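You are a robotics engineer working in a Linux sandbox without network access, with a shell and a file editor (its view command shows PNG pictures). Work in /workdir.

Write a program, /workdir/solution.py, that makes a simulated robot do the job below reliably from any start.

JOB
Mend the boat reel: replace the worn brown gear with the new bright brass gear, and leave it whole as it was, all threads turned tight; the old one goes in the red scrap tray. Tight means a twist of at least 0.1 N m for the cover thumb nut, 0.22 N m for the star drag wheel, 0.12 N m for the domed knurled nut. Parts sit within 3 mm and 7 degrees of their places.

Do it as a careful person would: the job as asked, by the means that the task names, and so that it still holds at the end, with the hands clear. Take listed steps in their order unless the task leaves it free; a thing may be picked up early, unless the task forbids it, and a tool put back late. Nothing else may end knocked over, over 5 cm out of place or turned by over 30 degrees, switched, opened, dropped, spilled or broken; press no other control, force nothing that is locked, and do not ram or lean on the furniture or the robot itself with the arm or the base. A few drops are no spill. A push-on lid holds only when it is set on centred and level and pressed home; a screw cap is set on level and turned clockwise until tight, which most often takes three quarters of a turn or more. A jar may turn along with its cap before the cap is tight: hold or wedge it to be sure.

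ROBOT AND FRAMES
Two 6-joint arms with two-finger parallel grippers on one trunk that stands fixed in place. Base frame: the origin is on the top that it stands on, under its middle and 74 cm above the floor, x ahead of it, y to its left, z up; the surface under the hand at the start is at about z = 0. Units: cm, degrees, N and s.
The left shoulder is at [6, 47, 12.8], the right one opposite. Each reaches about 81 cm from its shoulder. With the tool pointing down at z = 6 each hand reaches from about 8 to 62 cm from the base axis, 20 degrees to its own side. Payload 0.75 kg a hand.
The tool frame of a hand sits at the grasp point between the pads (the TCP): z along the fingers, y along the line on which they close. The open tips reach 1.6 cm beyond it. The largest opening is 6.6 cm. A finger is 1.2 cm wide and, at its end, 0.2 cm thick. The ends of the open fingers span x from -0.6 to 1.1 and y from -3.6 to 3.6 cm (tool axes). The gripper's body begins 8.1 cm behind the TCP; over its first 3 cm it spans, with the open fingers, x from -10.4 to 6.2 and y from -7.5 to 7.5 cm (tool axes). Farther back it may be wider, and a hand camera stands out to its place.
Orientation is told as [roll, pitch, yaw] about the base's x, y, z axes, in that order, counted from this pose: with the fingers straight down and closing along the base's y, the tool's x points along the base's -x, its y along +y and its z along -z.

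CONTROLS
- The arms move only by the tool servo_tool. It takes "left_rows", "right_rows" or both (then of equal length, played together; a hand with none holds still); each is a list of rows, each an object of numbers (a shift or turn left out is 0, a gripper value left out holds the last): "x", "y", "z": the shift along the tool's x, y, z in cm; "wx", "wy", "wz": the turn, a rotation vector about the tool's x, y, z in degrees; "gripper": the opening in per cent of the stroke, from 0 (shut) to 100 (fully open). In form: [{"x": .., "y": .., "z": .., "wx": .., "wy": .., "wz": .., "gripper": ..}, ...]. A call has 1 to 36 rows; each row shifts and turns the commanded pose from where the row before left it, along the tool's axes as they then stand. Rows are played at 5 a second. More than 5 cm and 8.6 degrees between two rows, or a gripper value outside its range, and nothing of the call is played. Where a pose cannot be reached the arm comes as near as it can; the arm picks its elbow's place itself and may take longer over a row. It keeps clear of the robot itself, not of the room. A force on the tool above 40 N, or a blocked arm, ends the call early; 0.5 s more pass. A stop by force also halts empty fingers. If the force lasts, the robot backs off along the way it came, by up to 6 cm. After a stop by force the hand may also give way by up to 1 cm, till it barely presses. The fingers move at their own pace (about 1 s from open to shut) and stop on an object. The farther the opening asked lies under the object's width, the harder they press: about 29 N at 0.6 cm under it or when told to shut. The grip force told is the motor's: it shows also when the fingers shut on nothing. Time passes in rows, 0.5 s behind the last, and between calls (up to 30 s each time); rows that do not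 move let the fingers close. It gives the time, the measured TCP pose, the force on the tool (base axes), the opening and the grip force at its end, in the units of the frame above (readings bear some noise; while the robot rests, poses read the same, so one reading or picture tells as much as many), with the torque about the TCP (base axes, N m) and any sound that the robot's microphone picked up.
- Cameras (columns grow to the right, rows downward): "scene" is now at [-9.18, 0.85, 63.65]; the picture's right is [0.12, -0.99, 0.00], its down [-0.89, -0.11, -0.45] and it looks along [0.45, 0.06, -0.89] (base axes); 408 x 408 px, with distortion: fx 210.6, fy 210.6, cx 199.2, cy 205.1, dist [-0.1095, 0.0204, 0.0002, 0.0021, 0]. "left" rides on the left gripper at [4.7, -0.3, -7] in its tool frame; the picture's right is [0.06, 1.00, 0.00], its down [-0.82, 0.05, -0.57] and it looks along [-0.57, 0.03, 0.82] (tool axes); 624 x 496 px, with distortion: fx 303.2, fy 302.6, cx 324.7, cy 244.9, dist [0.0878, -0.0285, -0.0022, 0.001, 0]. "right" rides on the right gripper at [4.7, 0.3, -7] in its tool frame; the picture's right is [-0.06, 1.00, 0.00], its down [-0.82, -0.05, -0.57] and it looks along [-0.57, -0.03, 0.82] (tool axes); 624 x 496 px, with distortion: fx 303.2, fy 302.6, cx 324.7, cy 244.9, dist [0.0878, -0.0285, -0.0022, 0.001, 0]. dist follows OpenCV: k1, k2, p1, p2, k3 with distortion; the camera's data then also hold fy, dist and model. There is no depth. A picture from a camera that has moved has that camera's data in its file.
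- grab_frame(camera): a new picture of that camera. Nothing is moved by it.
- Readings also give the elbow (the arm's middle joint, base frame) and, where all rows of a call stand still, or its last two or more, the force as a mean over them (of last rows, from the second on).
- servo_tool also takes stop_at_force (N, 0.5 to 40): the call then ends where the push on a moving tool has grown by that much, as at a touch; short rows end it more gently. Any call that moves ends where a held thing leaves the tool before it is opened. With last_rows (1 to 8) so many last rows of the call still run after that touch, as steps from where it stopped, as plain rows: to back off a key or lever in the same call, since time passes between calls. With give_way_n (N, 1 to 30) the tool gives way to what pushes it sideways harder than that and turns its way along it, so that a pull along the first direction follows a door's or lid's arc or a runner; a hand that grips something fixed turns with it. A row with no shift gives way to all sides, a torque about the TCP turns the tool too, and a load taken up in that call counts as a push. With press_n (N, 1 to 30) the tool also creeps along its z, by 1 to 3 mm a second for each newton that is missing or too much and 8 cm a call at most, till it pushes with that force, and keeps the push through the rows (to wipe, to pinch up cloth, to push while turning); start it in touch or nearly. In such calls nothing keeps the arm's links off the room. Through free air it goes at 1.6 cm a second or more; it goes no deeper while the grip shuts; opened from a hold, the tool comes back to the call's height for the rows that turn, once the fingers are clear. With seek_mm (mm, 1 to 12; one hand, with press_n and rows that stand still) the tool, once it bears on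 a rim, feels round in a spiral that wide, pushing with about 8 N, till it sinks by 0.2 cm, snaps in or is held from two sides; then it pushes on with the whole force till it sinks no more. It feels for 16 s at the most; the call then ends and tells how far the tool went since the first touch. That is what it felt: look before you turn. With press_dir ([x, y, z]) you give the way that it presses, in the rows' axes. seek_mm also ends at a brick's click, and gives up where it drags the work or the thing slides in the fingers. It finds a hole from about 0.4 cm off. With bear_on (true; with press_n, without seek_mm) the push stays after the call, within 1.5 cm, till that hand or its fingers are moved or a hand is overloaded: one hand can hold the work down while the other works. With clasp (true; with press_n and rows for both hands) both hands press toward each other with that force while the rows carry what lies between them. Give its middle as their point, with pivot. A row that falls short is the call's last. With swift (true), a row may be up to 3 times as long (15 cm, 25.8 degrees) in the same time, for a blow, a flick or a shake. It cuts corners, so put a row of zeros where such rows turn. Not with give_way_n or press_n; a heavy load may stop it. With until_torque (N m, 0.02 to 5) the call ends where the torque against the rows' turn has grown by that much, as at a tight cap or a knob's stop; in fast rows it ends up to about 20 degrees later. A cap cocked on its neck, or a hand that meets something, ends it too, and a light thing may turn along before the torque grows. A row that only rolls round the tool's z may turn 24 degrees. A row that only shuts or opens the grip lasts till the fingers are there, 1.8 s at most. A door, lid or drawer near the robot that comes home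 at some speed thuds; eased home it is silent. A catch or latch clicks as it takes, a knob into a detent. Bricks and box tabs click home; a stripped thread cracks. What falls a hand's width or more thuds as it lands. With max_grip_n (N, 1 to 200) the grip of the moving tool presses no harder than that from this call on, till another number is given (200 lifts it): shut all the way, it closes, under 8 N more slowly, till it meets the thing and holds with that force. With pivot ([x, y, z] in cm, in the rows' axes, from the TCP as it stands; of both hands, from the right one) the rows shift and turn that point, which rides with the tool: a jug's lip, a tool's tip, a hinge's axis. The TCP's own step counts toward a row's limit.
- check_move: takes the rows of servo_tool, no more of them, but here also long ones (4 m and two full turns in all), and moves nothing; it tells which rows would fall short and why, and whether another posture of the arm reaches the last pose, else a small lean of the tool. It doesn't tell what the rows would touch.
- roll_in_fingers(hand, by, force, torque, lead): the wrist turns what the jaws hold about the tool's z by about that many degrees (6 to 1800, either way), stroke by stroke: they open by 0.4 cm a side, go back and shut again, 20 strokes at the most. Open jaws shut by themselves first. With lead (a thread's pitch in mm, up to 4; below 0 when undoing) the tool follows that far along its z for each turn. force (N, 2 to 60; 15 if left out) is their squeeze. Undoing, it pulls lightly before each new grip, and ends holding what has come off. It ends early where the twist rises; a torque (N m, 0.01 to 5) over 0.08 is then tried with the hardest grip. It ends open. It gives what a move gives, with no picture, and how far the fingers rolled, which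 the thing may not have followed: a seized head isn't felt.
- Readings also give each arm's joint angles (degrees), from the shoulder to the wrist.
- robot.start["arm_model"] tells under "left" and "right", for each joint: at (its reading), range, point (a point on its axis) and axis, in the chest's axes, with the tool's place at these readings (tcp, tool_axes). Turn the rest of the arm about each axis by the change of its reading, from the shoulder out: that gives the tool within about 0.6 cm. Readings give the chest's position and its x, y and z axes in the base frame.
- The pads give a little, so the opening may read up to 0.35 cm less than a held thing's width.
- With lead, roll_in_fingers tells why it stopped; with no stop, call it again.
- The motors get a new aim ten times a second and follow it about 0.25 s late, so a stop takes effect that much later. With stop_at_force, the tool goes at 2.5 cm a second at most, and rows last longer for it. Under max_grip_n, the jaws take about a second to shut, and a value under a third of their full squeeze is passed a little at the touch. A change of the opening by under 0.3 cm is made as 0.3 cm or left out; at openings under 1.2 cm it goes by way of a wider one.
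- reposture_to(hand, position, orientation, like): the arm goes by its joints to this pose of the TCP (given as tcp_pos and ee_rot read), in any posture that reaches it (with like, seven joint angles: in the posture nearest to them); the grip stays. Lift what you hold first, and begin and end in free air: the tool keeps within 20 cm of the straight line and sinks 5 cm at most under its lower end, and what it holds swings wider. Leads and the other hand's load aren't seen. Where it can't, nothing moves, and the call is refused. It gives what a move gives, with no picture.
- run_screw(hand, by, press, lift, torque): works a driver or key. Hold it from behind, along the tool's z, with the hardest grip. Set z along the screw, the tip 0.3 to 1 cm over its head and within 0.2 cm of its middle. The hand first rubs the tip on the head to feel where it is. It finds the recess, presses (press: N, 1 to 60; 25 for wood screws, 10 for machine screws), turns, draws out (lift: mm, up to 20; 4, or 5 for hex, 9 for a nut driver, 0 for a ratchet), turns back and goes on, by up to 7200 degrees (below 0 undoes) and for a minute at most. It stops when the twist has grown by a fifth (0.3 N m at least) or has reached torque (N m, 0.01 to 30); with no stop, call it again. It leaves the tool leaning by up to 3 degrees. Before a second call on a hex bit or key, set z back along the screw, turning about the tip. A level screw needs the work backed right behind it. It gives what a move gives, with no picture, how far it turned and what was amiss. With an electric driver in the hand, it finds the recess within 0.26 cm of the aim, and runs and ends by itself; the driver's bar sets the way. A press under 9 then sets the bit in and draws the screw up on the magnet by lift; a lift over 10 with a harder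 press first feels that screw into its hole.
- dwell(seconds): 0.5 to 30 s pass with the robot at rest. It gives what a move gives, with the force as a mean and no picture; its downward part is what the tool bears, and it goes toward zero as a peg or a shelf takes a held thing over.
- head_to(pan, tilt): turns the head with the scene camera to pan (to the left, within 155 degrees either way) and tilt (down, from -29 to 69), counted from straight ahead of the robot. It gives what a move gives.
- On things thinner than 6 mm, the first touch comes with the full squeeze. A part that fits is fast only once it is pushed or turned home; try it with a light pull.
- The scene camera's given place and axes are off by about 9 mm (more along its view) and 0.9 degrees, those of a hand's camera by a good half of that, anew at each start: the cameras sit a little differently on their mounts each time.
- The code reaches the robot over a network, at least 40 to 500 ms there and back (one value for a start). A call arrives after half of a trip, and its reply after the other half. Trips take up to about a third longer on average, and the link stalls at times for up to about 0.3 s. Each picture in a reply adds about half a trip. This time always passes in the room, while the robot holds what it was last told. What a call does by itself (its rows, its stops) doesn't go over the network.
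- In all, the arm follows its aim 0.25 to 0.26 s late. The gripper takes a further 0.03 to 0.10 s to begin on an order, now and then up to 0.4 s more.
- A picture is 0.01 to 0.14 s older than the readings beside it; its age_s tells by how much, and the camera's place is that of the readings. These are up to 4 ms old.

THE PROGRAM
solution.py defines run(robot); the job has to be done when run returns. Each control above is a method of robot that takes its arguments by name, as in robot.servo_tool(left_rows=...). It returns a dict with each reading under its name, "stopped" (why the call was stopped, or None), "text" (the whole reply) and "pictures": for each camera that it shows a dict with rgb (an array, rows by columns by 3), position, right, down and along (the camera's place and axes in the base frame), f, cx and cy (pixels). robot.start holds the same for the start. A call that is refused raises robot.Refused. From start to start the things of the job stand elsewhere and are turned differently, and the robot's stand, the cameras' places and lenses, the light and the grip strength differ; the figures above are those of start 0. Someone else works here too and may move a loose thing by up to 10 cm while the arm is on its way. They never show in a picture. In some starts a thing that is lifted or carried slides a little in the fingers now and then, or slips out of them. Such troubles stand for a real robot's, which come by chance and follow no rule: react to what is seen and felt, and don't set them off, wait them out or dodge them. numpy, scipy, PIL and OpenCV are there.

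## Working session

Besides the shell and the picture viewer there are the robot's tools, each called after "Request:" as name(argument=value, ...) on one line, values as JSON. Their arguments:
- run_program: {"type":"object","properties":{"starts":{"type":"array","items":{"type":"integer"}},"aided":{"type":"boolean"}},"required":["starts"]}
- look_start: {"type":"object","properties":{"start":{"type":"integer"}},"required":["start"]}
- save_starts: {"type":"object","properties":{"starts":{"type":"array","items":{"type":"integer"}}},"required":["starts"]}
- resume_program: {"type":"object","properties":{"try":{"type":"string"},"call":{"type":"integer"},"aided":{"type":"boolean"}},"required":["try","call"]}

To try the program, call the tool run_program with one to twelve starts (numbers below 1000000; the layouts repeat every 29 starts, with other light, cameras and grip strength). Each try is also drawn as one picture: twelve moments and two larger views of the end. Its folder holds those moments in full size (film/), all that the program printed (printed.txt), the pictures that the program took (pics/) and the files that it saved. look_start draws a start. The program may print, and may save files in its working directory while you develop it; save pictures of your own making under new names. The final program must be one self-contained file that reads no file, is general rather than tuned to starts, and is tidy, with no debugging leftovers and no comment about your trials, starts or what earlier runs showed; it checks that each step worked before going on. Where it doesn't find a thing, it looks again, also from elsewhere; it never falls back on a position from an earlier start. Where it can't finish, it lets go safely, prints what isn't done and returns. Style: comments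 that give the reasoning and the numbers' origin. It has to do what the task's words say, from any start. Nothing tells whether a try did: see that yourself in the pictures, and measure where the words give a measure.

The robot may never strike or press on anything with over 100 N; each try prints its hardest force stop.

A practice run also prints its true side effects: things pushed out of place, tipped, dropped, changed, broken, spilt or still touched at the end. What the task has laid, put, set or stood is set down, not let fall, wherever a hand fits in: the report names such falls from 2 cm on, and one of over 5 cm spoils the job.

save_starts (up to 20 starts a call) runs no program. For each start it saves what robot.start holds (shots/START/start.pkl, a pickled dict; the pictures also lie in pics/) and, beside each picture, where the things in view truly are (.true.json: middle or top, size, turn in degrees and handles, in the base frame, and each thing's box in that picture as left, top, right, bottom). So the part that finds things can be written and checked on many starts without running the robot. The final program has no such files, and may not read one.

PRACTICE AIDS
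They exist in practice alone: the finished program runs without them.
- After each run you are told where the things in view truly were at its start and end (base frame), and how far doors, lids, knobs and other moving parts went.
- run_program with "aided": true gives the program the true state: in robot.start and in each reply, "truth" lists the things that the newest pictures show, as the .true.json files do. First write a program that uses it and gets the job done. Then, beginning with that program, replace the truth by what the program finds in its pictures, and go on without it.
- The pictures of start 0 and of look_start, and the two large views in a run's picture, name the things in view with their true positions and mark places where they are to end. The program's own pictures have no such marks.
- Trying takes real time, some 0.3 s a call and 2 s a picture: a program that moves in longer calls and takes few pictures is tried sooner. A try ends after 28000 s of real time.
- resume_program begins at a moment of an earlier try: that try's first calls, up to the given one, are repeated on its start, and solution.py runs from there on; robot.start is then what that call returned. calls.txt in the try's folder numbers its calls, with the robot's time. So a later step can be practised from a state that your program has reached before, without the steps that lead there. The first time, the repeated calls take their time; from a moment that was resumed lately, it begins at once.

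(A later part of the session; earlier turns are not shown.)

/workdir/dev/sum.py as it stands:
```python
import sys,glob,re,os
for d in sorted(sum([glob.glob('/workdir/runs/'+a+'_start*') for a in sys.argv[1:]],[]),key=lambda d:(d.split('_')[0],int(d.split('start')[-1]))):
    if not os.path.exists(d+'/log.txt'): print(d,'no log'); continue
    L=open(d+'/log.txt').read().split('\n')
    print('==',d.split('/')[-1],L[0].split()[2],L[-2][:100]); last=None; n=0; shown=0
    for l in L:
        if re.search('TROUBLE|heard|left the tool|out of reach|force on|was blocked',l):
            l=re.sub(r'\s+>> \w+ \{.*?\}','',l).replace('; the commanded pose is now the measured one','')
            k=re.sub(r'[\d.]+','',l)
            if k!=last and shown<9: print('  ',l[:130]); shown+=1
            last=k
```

Request:
run_program(starts=[2,3,6,9,10,12,14,17,20,25,27,28], aided=true)

```text
start 2: the program ran to its end; ended at 1654 s after 1005 calls; force stops 0; side effects: none; picture: runs/032_start2/film.png
truly, at the start (base frame, cm): bright brass gear middle [13.5, -12.2, 0.8], turned -55.0 degrees; gear case cover middle [27.0, -4.0, 9.9], turned -90.0 degrees; white spacer sleeve middle [27.0, -5.3, 11.5], turned -90.0 degrees; twin knob handle middle [27.0, -5.3, 15.6], turned -90.0 degrees; cover thumb nut middle [29.1, -1.2, 11.3], turned -90.0 degrees; cover thumb nut middle [24.9, -1.2, 11.3], turned -90.0 degrees; star drag wheel middle [27.0, -5.5, 13.2], turned -90.0 degrees; domed knurled nut middle [27.0, -5.3, 15.3], turned -90.0 degrees; red scrap tray top [26.3, 13.0, 0.4], turned -90.0 degrees; surf reel rotor middle [35.6, 45.5, 3.7], turned -90.0 degrees; pinion bearing middle [24.8, 47.8, 1.6], turned -90.0 degrees; roller clutch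 middle [24.8, 41.2, 1.6], turned -90.0 degrees; surf reel spool middle [35.8, 33.8, 3.0], turned -90.0 degrees; yellow parts board middle [31.2, -26.0, 0.9], turned -90.0 degrees; white parts board middle [32.2, 40.0, 0.8], turned -90.0 degrees; clutch hood middle [25.3, 33.5, 1.7], turned -90.0 degrees
truly, at the end (base frame, cm): gear case cover middle [27.0, -4.1, 9.9], turned -90.0 degrees; white spacer sleeve middle [7.5, -11.6, 1.2], turned -95.0 degrees; twin knob handle middle [13.8, 4.9, 1.7], turned -114.0 degrees; cover thumb nut middle [9.3, -17.2, 0.7], turned -134.0 degrees; cover thumb nut middle [16.3, -27.5, 0.7], turned -178.0 degrees; star drag wheel middle [15.8, -20.1, 0.5], turned -33.0 degrees; domed knurled nut middle [13.0, -6.7, 0.8], turned -116.0 degrees; worn brown gear middle [26.4, 13.3, 1.2], turned 155.0 degrees; red scrap tray top [26.3, 13.0, 0.4], turned -90.0 degrees; red scrap tray middle [26.3, 13.0, 1.1], turned -90.0 degrees; clutch hood middle [25.3, 33.5, 1.7], turned -90.0 degrees; surf reel spool middle [35.8, 33.8, 3.0], turned -90.0 degrees; yellow parts board middle [31.2, -26.0, 0.9], turned -90.0 degrees; roller clutch middle [24.8, 41.2, 1.6], turned -90.0 degrees; white parts board middle [32.2, 40.0, 0.8], turned -90.0 degrees; leaflet middle [53.1, -4.5, 13.3], turned -91.0 degrees
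GAVE UP the near thumb nut is not where it was

start 3: the program ran to its end; ended at 874 s after 370 calls; force stops 0; side effects: none; picture: runs/032_start3/film.png
truly, at the start (base frame, cm): bright brass gear middle [20.4, -16.9, 1.6], turned -31.0 degrees; gear case cover middle [22.0, 1.0, 9.9], turned -90.0 degrees; twin knob handle middle [22.0, -0.3, 15.6], turned -90.0 degrees; cover thumb nut middle [24.1, 3.8, 11.3], turned -90.0 degrees; cover thumb nut middle [19.9, 3.8, 11.3], turned -90.0 degrees; star drag wheel middle [22.0, -0.5, 13.2], turned -90.0 degrees; domed knurled nut middle [22.0, -0.3, 15.3], turned -90.0 degrees; red scrap tray top [21.3, 18.0, 0.4], turned -90.0 degrees; red scrap tray middle [21.3, 18.0, 1.1], turned -90.0 degrees; yellow parts board middle [22.9, -22.3, 0.9], turned -91.0 degrees; surf reel spool middle [30.8, 38.8, 3.0], turned -90.0 degrees; leaflet middle [53.4, 1.3, 13.3], turned -92.0 degrees; clutch hood middle [20.3, 38.5, 1.7], turned -90.0 degrees; white parts board middle [27.2, 45.0, 0.8], turned -90.0 degrees; roller clutch middle [19.8, 46.2, 1.6], turned -90.0 degrees; surf reel rotor middle [30.6, 50.5, 3.7], turned -90.0 degrees
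truly, at the end (base frame, cm): bright brass gear middle [20.4, -16.9, 1.6], turned -31.0 degrees; gear case cover middle [22.0, 1.0, 9.9], turned -90.0 degrees; white spacer sleeve middle [22.0, -0.3, 11.5], turned -85.0 degrees; twin knob handle middle [2.8, 15.7, 1.7], turned -96.0 degrees; cover thumb nut middle [24.1, 3.8, 11.3], turned -90.0 degrees; cover thumb nut middle [19.9, 3.8, 11.3], turned -90.0 degrees; star drag wheel middle [4.3, -31.7, 2.5], turned -112.0 degrees; domed knurled nut middle [11.9, 14.0, 0.8], turned 144.0 degrees; red scrap tray top [21.3, 18.0, 0.4], turned -90.0 degrees; surf reel spool middle [30.8, 38.8, 3.0], turned -90.0 degrees; surf reel rotor middle [30.6, 50.5, 3.7], turned -90.0 degrees; clutch hood middle [20.3, 38.5, 1.7], turned -90.0 degrees; white parts board middle [27.2, 45.0, 0.8], turned -90.0 degrees; roller clutch middle [19.8, 46.2, 1.6], turned -90.0 degrees; pinion bearing middle [19.8, 52.8, 1.6], turned -90.0 degrees; yellow parts board middle [22.9, -22.3, 0.9], turned -91.0 degrees
GAVE UP the star drag wheel is nowhere to be seen

start 6: the program ran to its end; ended at 1677 s after 1320 calls; force stops 0; side effects: none; picture: runs/032_start6/film.png
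truly, at the start (base frame, cm): bright brass gear middle [23.6, -15.7, 1.6], turned -163.0 degrees; gear case cover middle [22.0, 1.0, 9.9], turned -90.0 degrees; twin knob handle middle [22.0, -0.3, 15.6], turned -90.0 degrees; cover thumb nut middle [24.1, 3.8, 11.3], turned -90.0 degrees; cover thumb nut middle [19.9, 3.8, 11.3], turned -90.0 degrees; star drag wheel middle [22.0, -0.5, 13.2], turned -90.0 degrees; domed knurled nut middle [22.0, -0.3, 15.3], turned -90.0 degrees; red scrap tray top [21.3, 18.0, 0.4], turned -90.0 degrees; red scrap tray middle [21.3, 18.0, 1.1], turned -90.0 degrees; yellow parts board middle [27.2, -22.4, 0.9], turned -109.0 degrees; surf reel spool middle [30.8, 38.8, 3.0], turned -90.0 degrees; leaflet middle [54.6, 3.8, 13.3], turned -86.0 degrees; clutch hood middle [20.3, 38.5, 1.7], turned -90.0 degrees; white parts board middle [27.2, 45.0, 0.8], turned -90.0 degrees; roller clutch middle [19.8, 46.2, 1.6], turned -90.0 degrees; surf reel rotor middle [30.6, 50.5, 3.7], turned -90.0 degrees
truly, at the end (base frame, cm): gear case cover middle [22.0, 1.0, 9.9], turned -90.0 degrees; twin knob handle middle [22.0, -0.3, 15.6], turned -91.0 degrees; cover thumb nut middle [24.1, 3.8, 11.3], turned 32.0 degrees; cover thumb nut middle [19.9, 3.8, 11.3], turned 1.0 degrees; star drag wheel middle [21.9, -0.1, 13.2], turned 129.0 degrees; domed knurled nut middle [22.0, -0.3, 15.3], turned 115.0 degrees; worn brown gear middle [21.6, 18.5, 1.2], turned -65.0 degrees; red scrap tray top [21.3, 18.0, 0.4], turned -90.0 degrees; surf reel spool middle [30.8, 38.8, 3.0], turned -90.0 degrees; surf reel rotor middle [30.6, 50.5, 3.7], turned -90.0 degrees; clutch hood middle [20.3, 38.5, 1.7], turned -90.0 degrees; white parts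 board middle [27.2, 45.0, 0.8], turned -90.0 degrees; roller clutch middle [19.8, 46.2, 1.6], turned -90.0 degrees; pinion bearing middle [19.8, 52.8, 1.6], turned -90.0 degrees; yellow parts board middle [27.2, -22.4, 0.9], turned -109.0 degrees; red scrap tray middle [21.3, 18.0, 1.1], turned -90.0 degrees
DONE

start 9: the program ran to its end; ended at 1656 s after 1270 calls; force stops 0; side effects: none; picture: runs/032_start9/film.png
truly, at the start (base frame, cm): bright brass gear middle [15.8, -15.5, 1.6], turned 121.0 degrees; gear case cover middle [27.0, 6.0, 9.9], turned -90.0 degrees; white spacer sleeve middle [27.0, 4.7, 11.5], turned -90.0 degrees; twin knob handle middle [27.0, 4.7, 15.6], turned -90.0 degrees; cover thumb nut middle [29.1, 8.8, 11.3], turned -90.0 degrees; cover thumb nut middle [24.9, 8.8, 11.3], turned -90.0 degrees; star drag wheel middle [27.0, 4.5, 13.2], turned -90.0 degrees; domed knurled nut middle [27.0, 4.7, 15.3], turned -90.0 degrees; red scrap tray top [26.3, 23.0, 0.4], turned -90.0 degrees; red scrap tray middle [26.3, 23.0, 1.1], turned -90.0 degrees; leaflet middle [53.1, -11.9, 13.3], turned -109.0 degrees; yellow parts board middle [20.4, -20.1, 0.9], turned -64.0 degrees; clutch hood middle [25.3, 43.5, 1.7], turned -90.0 degrees; surf reel spool middle [35.8, 43.8, 3.0], turned -90.0 degrees; roller clutch middle [24.8, 51.2, 1.6], turned -90.0 degrees; white parts board middle [32.2, 50.0, 0.8], turned -90.0 degrees
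truly, at the end (base frame, cm): gear case cover middle [27.0, 5.9, 9.9], turned -90.0 degrees; twin knob handle middle [27.0, 4.7, 15.6], turned -92.0 degrees; cover thumb nut middle [29.1, 8.8, 11.3], turned 11.0 degrees; cover thumb nut middle [24.9, 8.8, 11.3], turned -1.0 degrees; star drag wheel middle [26.9, 4.9, 13.2], turned 112.0 degrees; domed knurled nut middle [27.0, 4.7, 15.3], turned -108.0 degrees; worn brown gear middle [26.1, 23.4, 1.2], turned -49.0 degrees; red scrap tray top [26.3, 23.0, 0.4], turned -90.0 degrees; surf reel spool middle [35.8, 43.8, 3.0], turned -90.0 degrees; clutch hood middle [25.3, 43.5, 1.7], turned -90.0 degrees; roller clutch middle [24.8, 51.2, 1.6], turned -90.0 degrees; white parts board middle [32.2, 50.0, 0.8], turned -90.0 degrees; surf reel rotor middle [35.6, 55.5, 3.7], turned -90.0 degrees; pinion bearing middle [24.8, 57.8, 1.6], turned -90.0 degrees; red scrap tray middle [26.3, 23.0, 1.1], turned -90.0 degrees; yellow parts board middle [20.4, -20.1, 0.9], turned -64.0 degrees
DONE

start 10: the program ran to its end; ended at 1854 s after 1280 calls; force stops 1, the hardest at 40 N; side effects: none; picture: runs/032_start10/film.png
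truly, at the start (base frame, cm): bright brass gear middle [1.4, -16.2, 1.2], turned 116.0 degrees; gear case cover middle [22.0, 1.0, 9.9], turned -90.0 degrees; twin knob handle middle [22.0, -0.3, 15.6], turned -90.0 degrees; cover thumb nut middle [24.1, 3.8, 11.3], turned -90.0 degrees; cover thumb nut middle [19.9, 3.8, 11.3], turned -90.0 degrees; star drag wheel middle [22.0, -0.5, 13.2], turned -90.0 degrees; domed knurled nut middle [22.0, -0.3, 15.3], turned -90.0 degrees; red scrap tray top [21.3, 18.0, 0.4], turned -90.0 degrees; leaflet middle [48.6, -9.5, 13.3], turned -106.0 degrees; red scrap tray middle [21.3, 18.0, 1.1], turned -90.0 degrees; surf reel spool middle [30.8, 38.8, 3.0], turned -90.0 degrees; yellow parts board middle [15.3, -21.5, 0.9], turned -73.0 degrees; clutch hood middle [20.3, 38.5, 1.7], turned -90.0 degrees; white parts board middle [27.2, 45.0, 0.8], turned -90.0 degrees; roller clutch middle [19.8, 46.2, 1.6], turned -90.0 degrees; surf reel rotor middle [30.6, 50.5, 3.7], turned -90.0 degrees
truly, at the end (base frame, cm): gear case cover middle [22.0, 0.9, 9.9], turned -90.0 degrees; white spacer sleeve middle [22.0, -0.3, 11.5], turned -29.0 degrees; twin knob handle middle [22.0, -0.3, 15.6], turned -90.0 degrees; cover thumb nut middle [24.1, 3.8, 11.3], turned 1.0 degrees; cover thumb nut middle [19.9, 3.8, 11.3], turned -7.0 degrees; star drag wheel middle [21.9, -0.1, 13.2], turned 131.0 degrees; domed knurled nut middle [22.0, -0.3, 15.3], turned -80.0 degrees; worn brown gear middle [21.7, 18.0, 1.2], turned -65.0 degrees; red scrap tray top [21.3, 18.0, 0.4], turned -90.0 degrees; surf reel spool middle [30.8, 38.8, 3.0], turned -90.0 degrees; clutch hood middle [20.3, 38.5, 1.7], turned -90.0 degrees; surf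 reel rotor middle [30.6, 50.5, 3.7], turned -90.0 degrees; white parts board middle [27.2, 45.0, 0.8], turned -90.0 degrees; roller clutch middle [19.8, 46.2, 1.6], turned -90.0 degrees; pinion bearing middle [19.8, 52.8, 1.6], turned -90.0 degrees; yellow parts board middle [15.3, -21.5, 0.9], turned -73.0 degrees
DONE

start 12: the program ran to its end; ended at 1839 s after 1156 calls; force stops 0; side effects: bt star on the floor; picture: runs/032_start12/film.png
truly, at the start (base frame, cm): bright brass gear middle [14.4, 10.1, 0.8], turned 64.0 degrees; gear case cover middle [27.0, -4.0, 9.9], turned -90.0 degrees; twin knob handle middle [27.0, -5.3, 15.6], turned -90.0 degrees; cover thumb nut middle [29.1, -1.2, 11.3], turned -90.0 degrees; cover thumb nut middle [24.9, -1.2, 11.3], turned -90.0 degrees; star drag wheel middle [27.0, -5.5, 13.2], turned -90.0 degrees; domed knurled nut middle [27.0, -5.3, 15.3], turned -90.0 degrees; red scrap tray top [26.3, 13.0, 0.4], turned -90.0 degrees; red scrap tray middle [26.3, 13.0, 1.1], turned -90.0 degrees; surf reel spool middle [35.8, 33.8, 3.0], turned -90.0 degrees; clutch hood middle [25.3, 33.5, 1.7], turned -90.0 degrees; yellow parts board middle [31.2, -26.0, 0.9], turned -90.0 degrees; white parts board middle [32.2, 40.0, 0.8], turned -90.0 degrees; roller clutch middle [24.8, 41.2, 1.6], turned -90.0 degrees; surf reel rotor middle [35.6, 45.5, 3.7], turned -90.0 degrees; leaflet middle [63.3, -8.6, 13.3], turned -91.0 degrees
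truly, at the end (base frame, cm): bright brass gear middle [27.0, -5.3, 9.6], turned -119.0 degrees; gear case cover middle [27.0, -4.1, 9.9], turned -90.0 degrees; twin knob handle middle [13.3, -8.6, 1.7], turned -85.0 degrees; cover thumb nut middle [29.1, -1.2, 11.3], turned -1.0 degrees; cover thumb nut middle [24.9, -1.2, 11.3], turned 6.0 degrees; domed knurled nut middle [16.1, -17.5, 0.8], turned -149.0 degrees; worn brown gear middle [26.1, 13.6, 1.2], turned 112.0 degrees; red scrap tray top [25.6, 12.9, 0.4], turned -90.0 degrees; surf reel spool middle [35.8, 33.8, 3.0], turned -90.0 degrees; surf reel rotor middle [35.6, 45.5, 3.7], turned -90.0 degrees; roller clutch middle [24.8, 41.2, 1.6], turned -90.0 degrees; clutch hood middle [25.3, 33.5, 1.7], turned -90.0 degrees; pinion bearing middle [24.8, 47.8, 1.6], turned -90.0 degrees; white parts board middle [32.2, 40.0, 0.8], turned -90.0 degrees; yellow parts board middle [31.2, -26.0, 0.9], turned -90.0 degrees; red scrap tray middle [25.6, 12.9, 1.1], turned -90.0 degrees
GAVE UP the star drag wheel is nowhere to be seen

start 14: the program ran to its end; ended at 965 s after 708 calls; force stops 0; side effects: none; picture: runs/032_start14/film.png
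truly, at the start (base frame, cm): bright brass gear middle [33.6, -16.8, 1.2], turned -46.0 degrees; gear case cover middle [27.0, -9.0, 9.9], turned -90.0 degrees; white spacer sleeve middle [27.0, -10.3, 11.5], turned -90.0 degrees; twin knob handle middle [27.0, -10.3, 15.6], turned -90.0 degrees; cover thumb nut middle [29.1, -6.2, 11.3], turned -90.0 degrees; cover thumb nut middle [24.9, -6.2, 11.3], turned -90.0 degrees; star drag wheel middle [27.0, -10.5, 13.2], turned -90.0 degrees; domed knurled nut middle [27.0, -10.3, 15.3], turned -90.0 degrees; red scrap tray top [26.3, 8.0, 0.4], turned -90.0 degrees; surf reel rotor middle [35.6, 40.5, 3.7], turned -90.0 degrees; pinion bearing middle [24.8, 42.8, 1.6], turned -90.0 degrees; yellow parts board middle [31.2, -31.0, 0.9], turned -90.0 degrees; roller clutch middle [24.8, 36.2, 1.6], turned -90.0 degrees; white parts board middle [32.2, 35.0, 0.8], turned -90.0 degrees; surf reel spool middle [35.8, 28.8, 3.0], turned -90.0 degrees; clutch hood middle [25.3, 28.5, 1.7], turned -90.0 degrees
truly, at the end (base frame, cm): bright brass gear middle [33.6, -16.8, 1.2], turned -46.0 degrees; gear case cover middle [3.9, -20.5, 1.5], turned -86.0 degrees; white spacer sleeve middle [6.9, -13.6, 1.2], turned -93.0 degrees; twin knob handle middle [12.5, -13.7, 1.7], turned -86.0 degrees; cover thumb nut middle [15.8, -28.4, 0.7], turned -154.0 degrees; cover thumb nut middle [10.4, -24.1, 0.7], turned -112.0 degrees; star drag wheel middle [16.0, 4.1, 0.5], turned 120.0 degrees; domed knurled nut middle [15.8, -22.5, 0.8], turned -151.0 degrees; worn brown gear middle [26.2, 8.0, 1.2], turned -56.0 degrees; red scrap tray top [26.3, 8.0, 0.4], turned -90.0 degrees; yellow parts board middle [31.2, -31.0,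 0.9], turned -90.0 degrees; leaflet middle [58.3, -20.0, 13.3], turned -82.0 degrees; red scrap tray middle [26.3, 8.0, 1.1], turned -90.0 degrees; surf reel rotor middle [35.6, 40.5, 3.7], turned -90.0 degrees; pinion bearing middle [24.8, 42.8, 1.6], turned -90.0 degrees; roller clutch middle [24.8, 36.2, 1.6], turned -90.0 degrees
GAVE UP the fingers do not get down round the new gear

start 17: the program ran to its end; ended at 1776 s after 1311 calls; force stops 0; side effects: none; picture: runs/032_start17/film.png
truly, at the start (base frame, cm): bright brass gear middle [34.7, -9.1, 1.2], turned 20.0 degrees; gear case cover middle [27.0, 1.0, 9.9], turned -90.0 degrees; white spacer sleeve middle [27.0, -0.3, 11.5], turned -90.0 degrees; twin knob handle middle [27.0, -0.3, 15.6], turned -90.0 degrees; cover thumb nut middle [29.1, 3.8, 11.3], turned -90.0 degrees; cover thumb nut middle [24.9, 3.8, 11.3], turned -90.0 degrees; star drag wheel middle [27.0, -0.5, 13.2], turned -90.0 degrees; domed knurled nut middle [27.0, -0.3, 15.3], turned -90.0 degrees; red scrap tray top [26.3, 18.0, 0.4], turned -90.0 degrees; red scrap tray middle [26.3, 18.0, 1.1], turned -90.0 degrees; yellow parts board middle [31.9, -23.8, 0.9], turned -83.0 degrees; leaflet middle [58.2, -4.2, 13.3], turned -81.0 degrees; clutch hood middle [25.3, 38.5, 1.7], turned -90.0 degrees; surf reel spool middle [35.8, 38.8, 3.0], turned -90.0 degrees
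truly, at the end (base frame, cm): gear case cover middle [27.0, 0.9, 9.9], turned -90.0 degrees; twin knob handle middle [27.0, -0.3, 15.6], turned -92.0 degrees; cover thumb nut middle [29.1, 3.8, 11.3], turned -20.0 degrees; cover thumb nut middle [24.9, 3.8, 11.3], turned -1.0 degrees; star drag wheel middle [26.9, -0.1, 13.2], turned 113.0 degrees; domed knurled nut middle [27.0, -0.3, 15.3], turned 61.0 degrees; worn brown gear middle [25.6, 17.6, 1.2], turned -21.0 degrees; red scrap tray top [26.3, 18.0, 0.4], turned -90.0 degrees; surf reel spool middle [35.8, 38.8, 3.0], turned -90.0 degrees; clutch hood middle [25.3, 38.5, 1.7], turned -90.0 degrees; roller clutch middle [24.8, 46.2, 1.6], turned -90.0 degrees; surf reel rotor middle [35.6, 50.5, 3.7], turned -90.0 degrees; white parts board middle [32.2, 45.0, 0.8], turned -90.0 degrees; pinion bearing middle [24.8, 52.8, 1.6], turned -90.0 degrees; yellow parts board middle [31.9, -23.8, 0.9], turned -83.0 degrees; red scrap tray middle [26.3, 18.0, 1.1], turned -90.0 degrees
DONE

start 20: the program ran to its end; ended at 1673 s after 1339 calls; force stops 1, the hardest at 40 N; side effects: none; picture: runs/032_start20/film.png
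truly, at the start (base frame, cm): bright brass gear middle [22.4, -15.9, 1.6], turned -24.0 degrees; gear case cover middle [22.0, -4.0, 9.9], turned -90.0 degrees; twin knob handle middle [22.0, -5.3, 15.6], turned -90.0 degrees; cover thumb nut middle [24.1, -1.2, 11.3], turned -90.0 degrees; cover thumb nut middle [19.9, -1.2, 11.3], turned -90.0 degrees; star drag wheel middle [22.0, -5.5, 13.2], turned -90.0 degrees; domed knurled nut middle [22.0, -5.3, 15.3], turned -90.0 degrees; red scrap tray top [21.3, 13.0, 0.4], turned -90.0 degrees; red scrap tray middle [21.3, 13.0, 1.1], turned -90.0 degrees; yellow parts board middle [24.7, -28.1, 0.9], turned -75.0 degrees; leaflet middle [56.2, -12.9, 13.3], turned -92.0 degrees; surf reel spool middle [30.8, 33.8, 3.0], turned -90.0 degrees; clutch hood middle [20.3, 33.5, 1.7], turned -90.0 degrees; white parts board middle [27.2, 40.0, 0.8], turned -90.0 degrees; roller clutch middle [19.8, 41.2, 1.6], turned -90.0 degrees
truly, at the end (base frame, cm): gear case cover middle [22.0, -4.1, 9.9], turned -90.0 degrees; white spacer sleeve middle [22.0, -5.3, 11.5], turned -80.0 degrees; twin knob handle middle [22.0, -5.3, 15.6], turned -93.0 degrees; cover thumb nut middle [19.9, -1.2, 11.3], turned -47.0 degrees; star drag wheel middle [21.9, -5.1, 13.2], turned 132.0 degrees; domed knurled nut middle [22.0, -5.3, 15.3], turned 131.0 degrees; worn brown gear middle [21.8, 13.0, 1.2], turned -125.0 degrees; red scrap tray top [21.8, 12.8, 0.4], turned -90.0 degrees; surf reel spool middle [30.8, 33.8, 3.0], turned -90.0 degrees; surf reel rotor middle [30.6, 45.5, 3.7], turned -90.0 degrees; white parts board middle [27.2, 40.0, 0.8], turned -90.0 degrees; roller clutch middle [19.8, 41.2, 1.6], turned -90.0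 degrees; clutch hood middle [20.3, 33.5, 1.7], turned -90.0 degrees; pinion bearing middle [19.8, 47.8, 1.6], turned -90.0 degrees; yellow parts board middle [24.7, -28.1, 0.9], turned -75.0 degrees; leaflet middle [55.7, 59.0, 13.3], turned -90.0 degrees
DONE

start 25: the program ran to its end; ended at 1640 s after 1352 calls; force stops 0; side effects: none; picture: runs/032_start25/film.png
truly, at the start (base frame, cm): bright brass gear middle [16.4, -33.0, 1.2], turned -104.0 degrees; gear case cover middle [22.0, -9.0, 9.9], turned -90.0 degrees; twin knob handle middle [22.0, -10.3, 15.6], turned -90.0 degrees; cover thumb nut middle [19.9, -6.2, 11.3], turned -90.0 degrees; star drag wheel middle [22.0, -10.5, 13.2], turned -90.0 degrees; domed knurled nut middle [22.0, -10.3, 15.3], turned -90.0 degrees; red scrap tray top [21.3, 8.0, 0.4], turned -90.0 degrees; surf reel rotor middle [30.6, 40.5, 3.7], turned -90.0 degrees; yellow parts board middle [29.0, -35.5, 0.9], turned -83.0 degrees; pinion bearing middle [19.8, 42.8, 1.6], turned -90.0 degrees; white parts board middle [27.2, 35.0, 0.8], turned -90.0 degrees; roller clutch middle [19.8, 36.2, 1.6], turned -90.0 degrees; surf reel spool middle [30.8, 28.8, 3.0], turned -90.0 degrees; leaflet middle [55.7, 54.0, 13.3], turned -90.0 degrees; leaflet middle [55.2, -20.6, 13.3], turned -92.0 degrees; clutch hood middle [20.3, 28.5, 1.7], turned -90.0 degrees
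truly, at the end (base frame, cm): gear case cover middle [22.0, -9.1, 9.9], turned -90.0 degrees; twin knob handle middle [22.0, -10.3, 15.6], turned -91.0 degrees; cover thumb nut middle [19.9, -6.2, 11.3], turned -46.0 degrees; star drag wheel middle [22.2, -10.1, 13.2], turned 46.0 degrees; domed knurled nut middle [22.0, -10.3, 15.3], turned -27.0 degrees; worn brown gear middle [21.4, 8.1, 1.2], turned -146.0 degrees; red scrap tray top [21.3, 8.1, 0.4], turned -90.0 degrees; surf reel rotor middle [30.6, 40.5, 3.7], turned -90.0 degrees; surf reel spool middle [30.8, 28.8, 3.0], turned -90.0 degrees; pinion bearing middle [19.8, 42.8, 1.6], turned -90.0 degrees; roller clutch middle [19.8, 36.2, 1.6], turned -90.0 degrees; yellow parts board middle [29.0, -35.5, 0.9], turned -83.0 degrees; white parts board middle [27.2, 35.0, 0.8], turned -90.0 degrees; clutch hood middle [20.3, 28.5, 1.7], turned -90.0 degrees; leaflet middle [55.7, 54.0, 13.3], turned -90.0 degrees; leaflet middle [55.2, -20.6, 13.3], turned -92.0 degrees
DONE

start 27: the program ran to its end; ended at 1745 s after 1311 calls; force stops 0; side effects: none; picture: runs/032_start27/film.png
truly, at the start (base frame, cm): bright brass gear middle [6.3, -10.9, 0.8], turned -155.0 degrees; gear case cover middle [27.0, -4.0, 9.9], turned -90.0 degrees; twin knob handle middle [27.0, -5.3, 15.6], turned -90.0 degrees; cover thumb nut middle [29.1, -1.2, 11.3], turned -90.0 degrees; cover thumb nut middle [24.9, -1.2, 11.3], turned -90.0 degrees; star drag wheel middle [27.0, -5.5, 13.2], turned -90.0 degrees; domed knurled nut middle [27.0, -5.3, 15.3], turned -90.0 degrees; red scrap tray top [26.3, 13.0, 0.4], turned -90.0 degrees; red scrap tray middle [26.3, 13.0, 1.1], turned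 -90.0 degrees; yellow parts board middle [31.2, -26.0, 0.9], turned -90.0 degrees; surf reel spool middle [35.8, 33.8, 3.0], turned -90.0 degrees; clutch hood middle [25.3, 33.5, 1.7], turned -90.0 degrees; leaflet middle [61.9, -8.2, 13.3], turned -93.0 degrees
truly, at the end (base frame, cm): gear case cover middle [27.0, -4.1, 9.9], turned -90.0 degrees; twin knob handle middle [27.0, -5.3, 15.6], turned -91.0 degrees; cover thumb nut middle [24.9, -1.2, 11.3], turned -16.0 degrees; star drag wheel middle [26.9, -5.1, 13.2], turned 131.0 degrees; domed knurled nut middle [27.0, -5.3, 15.3], turned -5.0 degrees; worn brown gear middle [25.5, 12.6, 1.2], turned -56.0 degrees; red scrap tray top [26.4, 12.9, 0.4], turned -90.0 degrees; surf reel spool middle [35.8, 33.8, 3.0], turned -90.0 degrees; surf reel rotor middle [35.6, 45.5, 3.7], turned -90.0 degrees; roller clutch middle [24.8, 41.2, 1.6], turned -90.0 degrees; clutch hood middle [25.3, 33.5, 1.7], turned -90.0 degrees; white parts board middle [32.2, 40.0, 0.8], turned -90.0 degrees; pinion bearing middle [24.8, 47.8, 1.6], turned -90.0 degrees; yellow parts board middle [31.2, -26.0, 0.9], turned -90.0 degrees; red scrap tray middle [26.4, 12.9, 1.1], turned -90.0 degrees; leaflet middle [60.7, 59.0, 13.3], turned -90.0 degrees
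DONE

start 28: the program ran to its end; ended at 1668 s after 1354 calls; force stops 0; side effects: none; picture: runs/032_start28/film.png
truly, at the start (base frame, cm): bright brass gear middle [36.0, -3.1, 0.8], turned -42.0 degrees; gear case cover middle [22.0, 1.0, 9.9], turned -90.0 degrees; twin knob handle middle [22.0, -0.3, 15.6], turned -90.0 degrees; cover thumb nut middle [24.1, 3.8, 11.3], turned -90.0 degrees; cover thumb nut middle [19.9, 3.8, 11.3], turned -90.0 degrees; star drag wheel middle [22.0, -0.5, 13.2], turned -90.0 degrees; domed knurled nut middle [22.0, -0.3, 15.3], turned -90.0 degrees; red scrap tray top [21.3, 18.0, 0.4], turned -90.0 degrees; yellow parts board middle [26.2, -21.0, 0.9], turned -90.0 degrees; red scrap tray middle [21.3, 18.0, 1.1], turned -90.0 degrees; leaflet middle [56.1, -8.4, 13.3], turned -88.0 degrees; surf reel spool middle [30.8, 38.8, 3.0], turned -90.0 degrees; clutch hood middle [20.3, 38.5, 1.7], turned -90.0 degrees
truly, at the end (base frame, cm): gear case cover middle [22.0, 1.0, 9.9], turned -90.0 degrees; twin knob handle middle [22.0, -0.3, 15.6], turned -91.0 degrees; cover thumb nut middle [24.1, 3.8, 11.3], turned 2.0 degrees; cover thumb nut middle [19.9, 3.8, 11.3], turned -39.0 degrees; star drag wheel middle [21.9, -0.1, 13.2], turned 130.0 degrees; domed knurled nut middle [22.0, -0.3, 15.3], turned -45.0 degrees; worn brown gear middle [21.0, 18.5, 1.2], turned -13.0 degrees; red scrap tray top [21.3, 18.8, 0.4], turned -90.0 degrees; surf reel spool middle [30.8, 38.8, 3.0], turned -90.0 degrees; surf reel rotor middle [30.6, 50.5, 3.7], turned -90.0 degrees; clutch hood middle [20.3, 38.5, 1.7], turned -90.0 degrees; white parts board middle [27.2, 45.0, 0.8], turned -90.0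 degrees; roller clutch middle [19.8, 46.2, 1.6], turned -90.0 degrees; pinion bearing middle [19.8, 52.8, 1.6], turned -90.0 degrees; yellow parts board middle [26.2, -21.0, 0.9], turned -90.0 degrees; red scrap tray middle [21.3, 18.8, 1.1], turned -90.0 degrees
DONE
```

```bash
cd /workdir; sed -i 's/|blocked/|was blocked/' dev/sum.py; python3 dev/sum.py 032
```

```text
== 032_start2 right [1005] GAVE UP the near thumb nut is not where it was
   [181] TROUBLE the fingers do not get down round the star drag wheel
   [359] stopped in row 4 (right hand): the arm was blocked
   [374] TROUBLE the fingers do not get down round the star drag wheel
   [392] stopped in row 6 (right hand): the arm was blocked
   [763] TROUBLE the new gear is not where it was
   [781] TROUBLE the new gear is nowhere to be seen
   [902] TROUBLE the near thumb nut is not where it was
   [986] TROUBLE the near thumb nut is nowhere to be seen
   [994] TROUBLE the near thumb nut is not where it was
== 032_start3 left [370] GAVE UP the star drag wheel is nowhere to be seen
   [243] heard: thud | stopped in row 6 (left hand): the held thing left the tool
   [243] TROUBLE the left arm was stopped on its way (stopped in row 6 (left hand): the held thing left the tool)
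   [260] TROUBLE the star drag wheel is nowhere to be seen
== 032_start6 left [1320] DONE
   [989] TROUBLE the fingers do not get down round the star drag wheel
== 032_start9 left [1270] DONE
   [510] stopped in row 1 (left hand): the held thing left the tool
   [510] TROUBLE the worn gear does not come off
   [1036] TROUBLE the fingers do not get down round the star drag wheel
== 032_start10 left [1280] DONE
   [175] TROUBLE the fingers do not get down round the star drag wheel
   [192] stopped in row 6 (left hand): the force on the tool passed its limit at 40 N (the readings are from after the stop)
   [1045] TROUBLE the fingers do not get down round the star drag wheel
== 032_start12 right [1156] GAVE UP the star drag wheel is nowhere to be seen
   [716] stopped in row 5 (right hand): the held thing left the tool
   [716] TROUBLE the right arm was stopped on its way (stopped in row 5 (right hand): the held thing left the tool)
   [1029] heard: thud | stopped in row 8 (right hand): the held thing left the tool
   [1029] TROUBLE the right arm was stopped on its way (stopped in row 8 (right hand): the held thing left the tool)
   [1046] TROUBLE the star drag wheel is nowhere to be seen
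== 032_start14 right [708] GAVE UP the fingers do not get down round the new gear
   [203] TROUBLE the fingers do not get down round the star drag wheel
   [618] TROUBLE the fingers do not get down round the new gear
   [671] stopped in row 5 (right hand): the arm was blocked (hand on something outside)
   [679] TROUBLE the fingers do not get down round the new gear
== 032_start17 left [1311] DONE
   [220] TROUBLE the fingers do not get down round the star drag wheel
   [1008] stopped in row 1 (left hand): the held thing left the tool
   [1019] TROUBLE the fingers do not get down round the star drag wheel
== 032_start20 right [1339] DONE
   [836] stopped in row 1 (right hand): the force on the tool passed its limit at 40 N (the readings are from after the stop)
   [841] TROUBLE the thread of the far thumb nut has not caught
   [1064] TROUBLE the fingers do not get down round the star drag wheel
== 032_start25 right [1352] DONE
   [918] TROUBLE the fingers do not get down round the star drag wheel
   [1219] TROUBLE the handle is not where it was
== 032_start27 right [1311] DONE
   [588] TROUBLE the worn gear is not where it was
   [1045] TROUBLE the fingers do not get down round the star drag wheel
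== 032_start28 left [1354] DONE
   [509] stopped in row 1 (left hand): the held thing left the tool
   [509] TROUBLE the worn gear does not come off
   [991] TROUBLE the fingers do not get down round the star drag wheel
```

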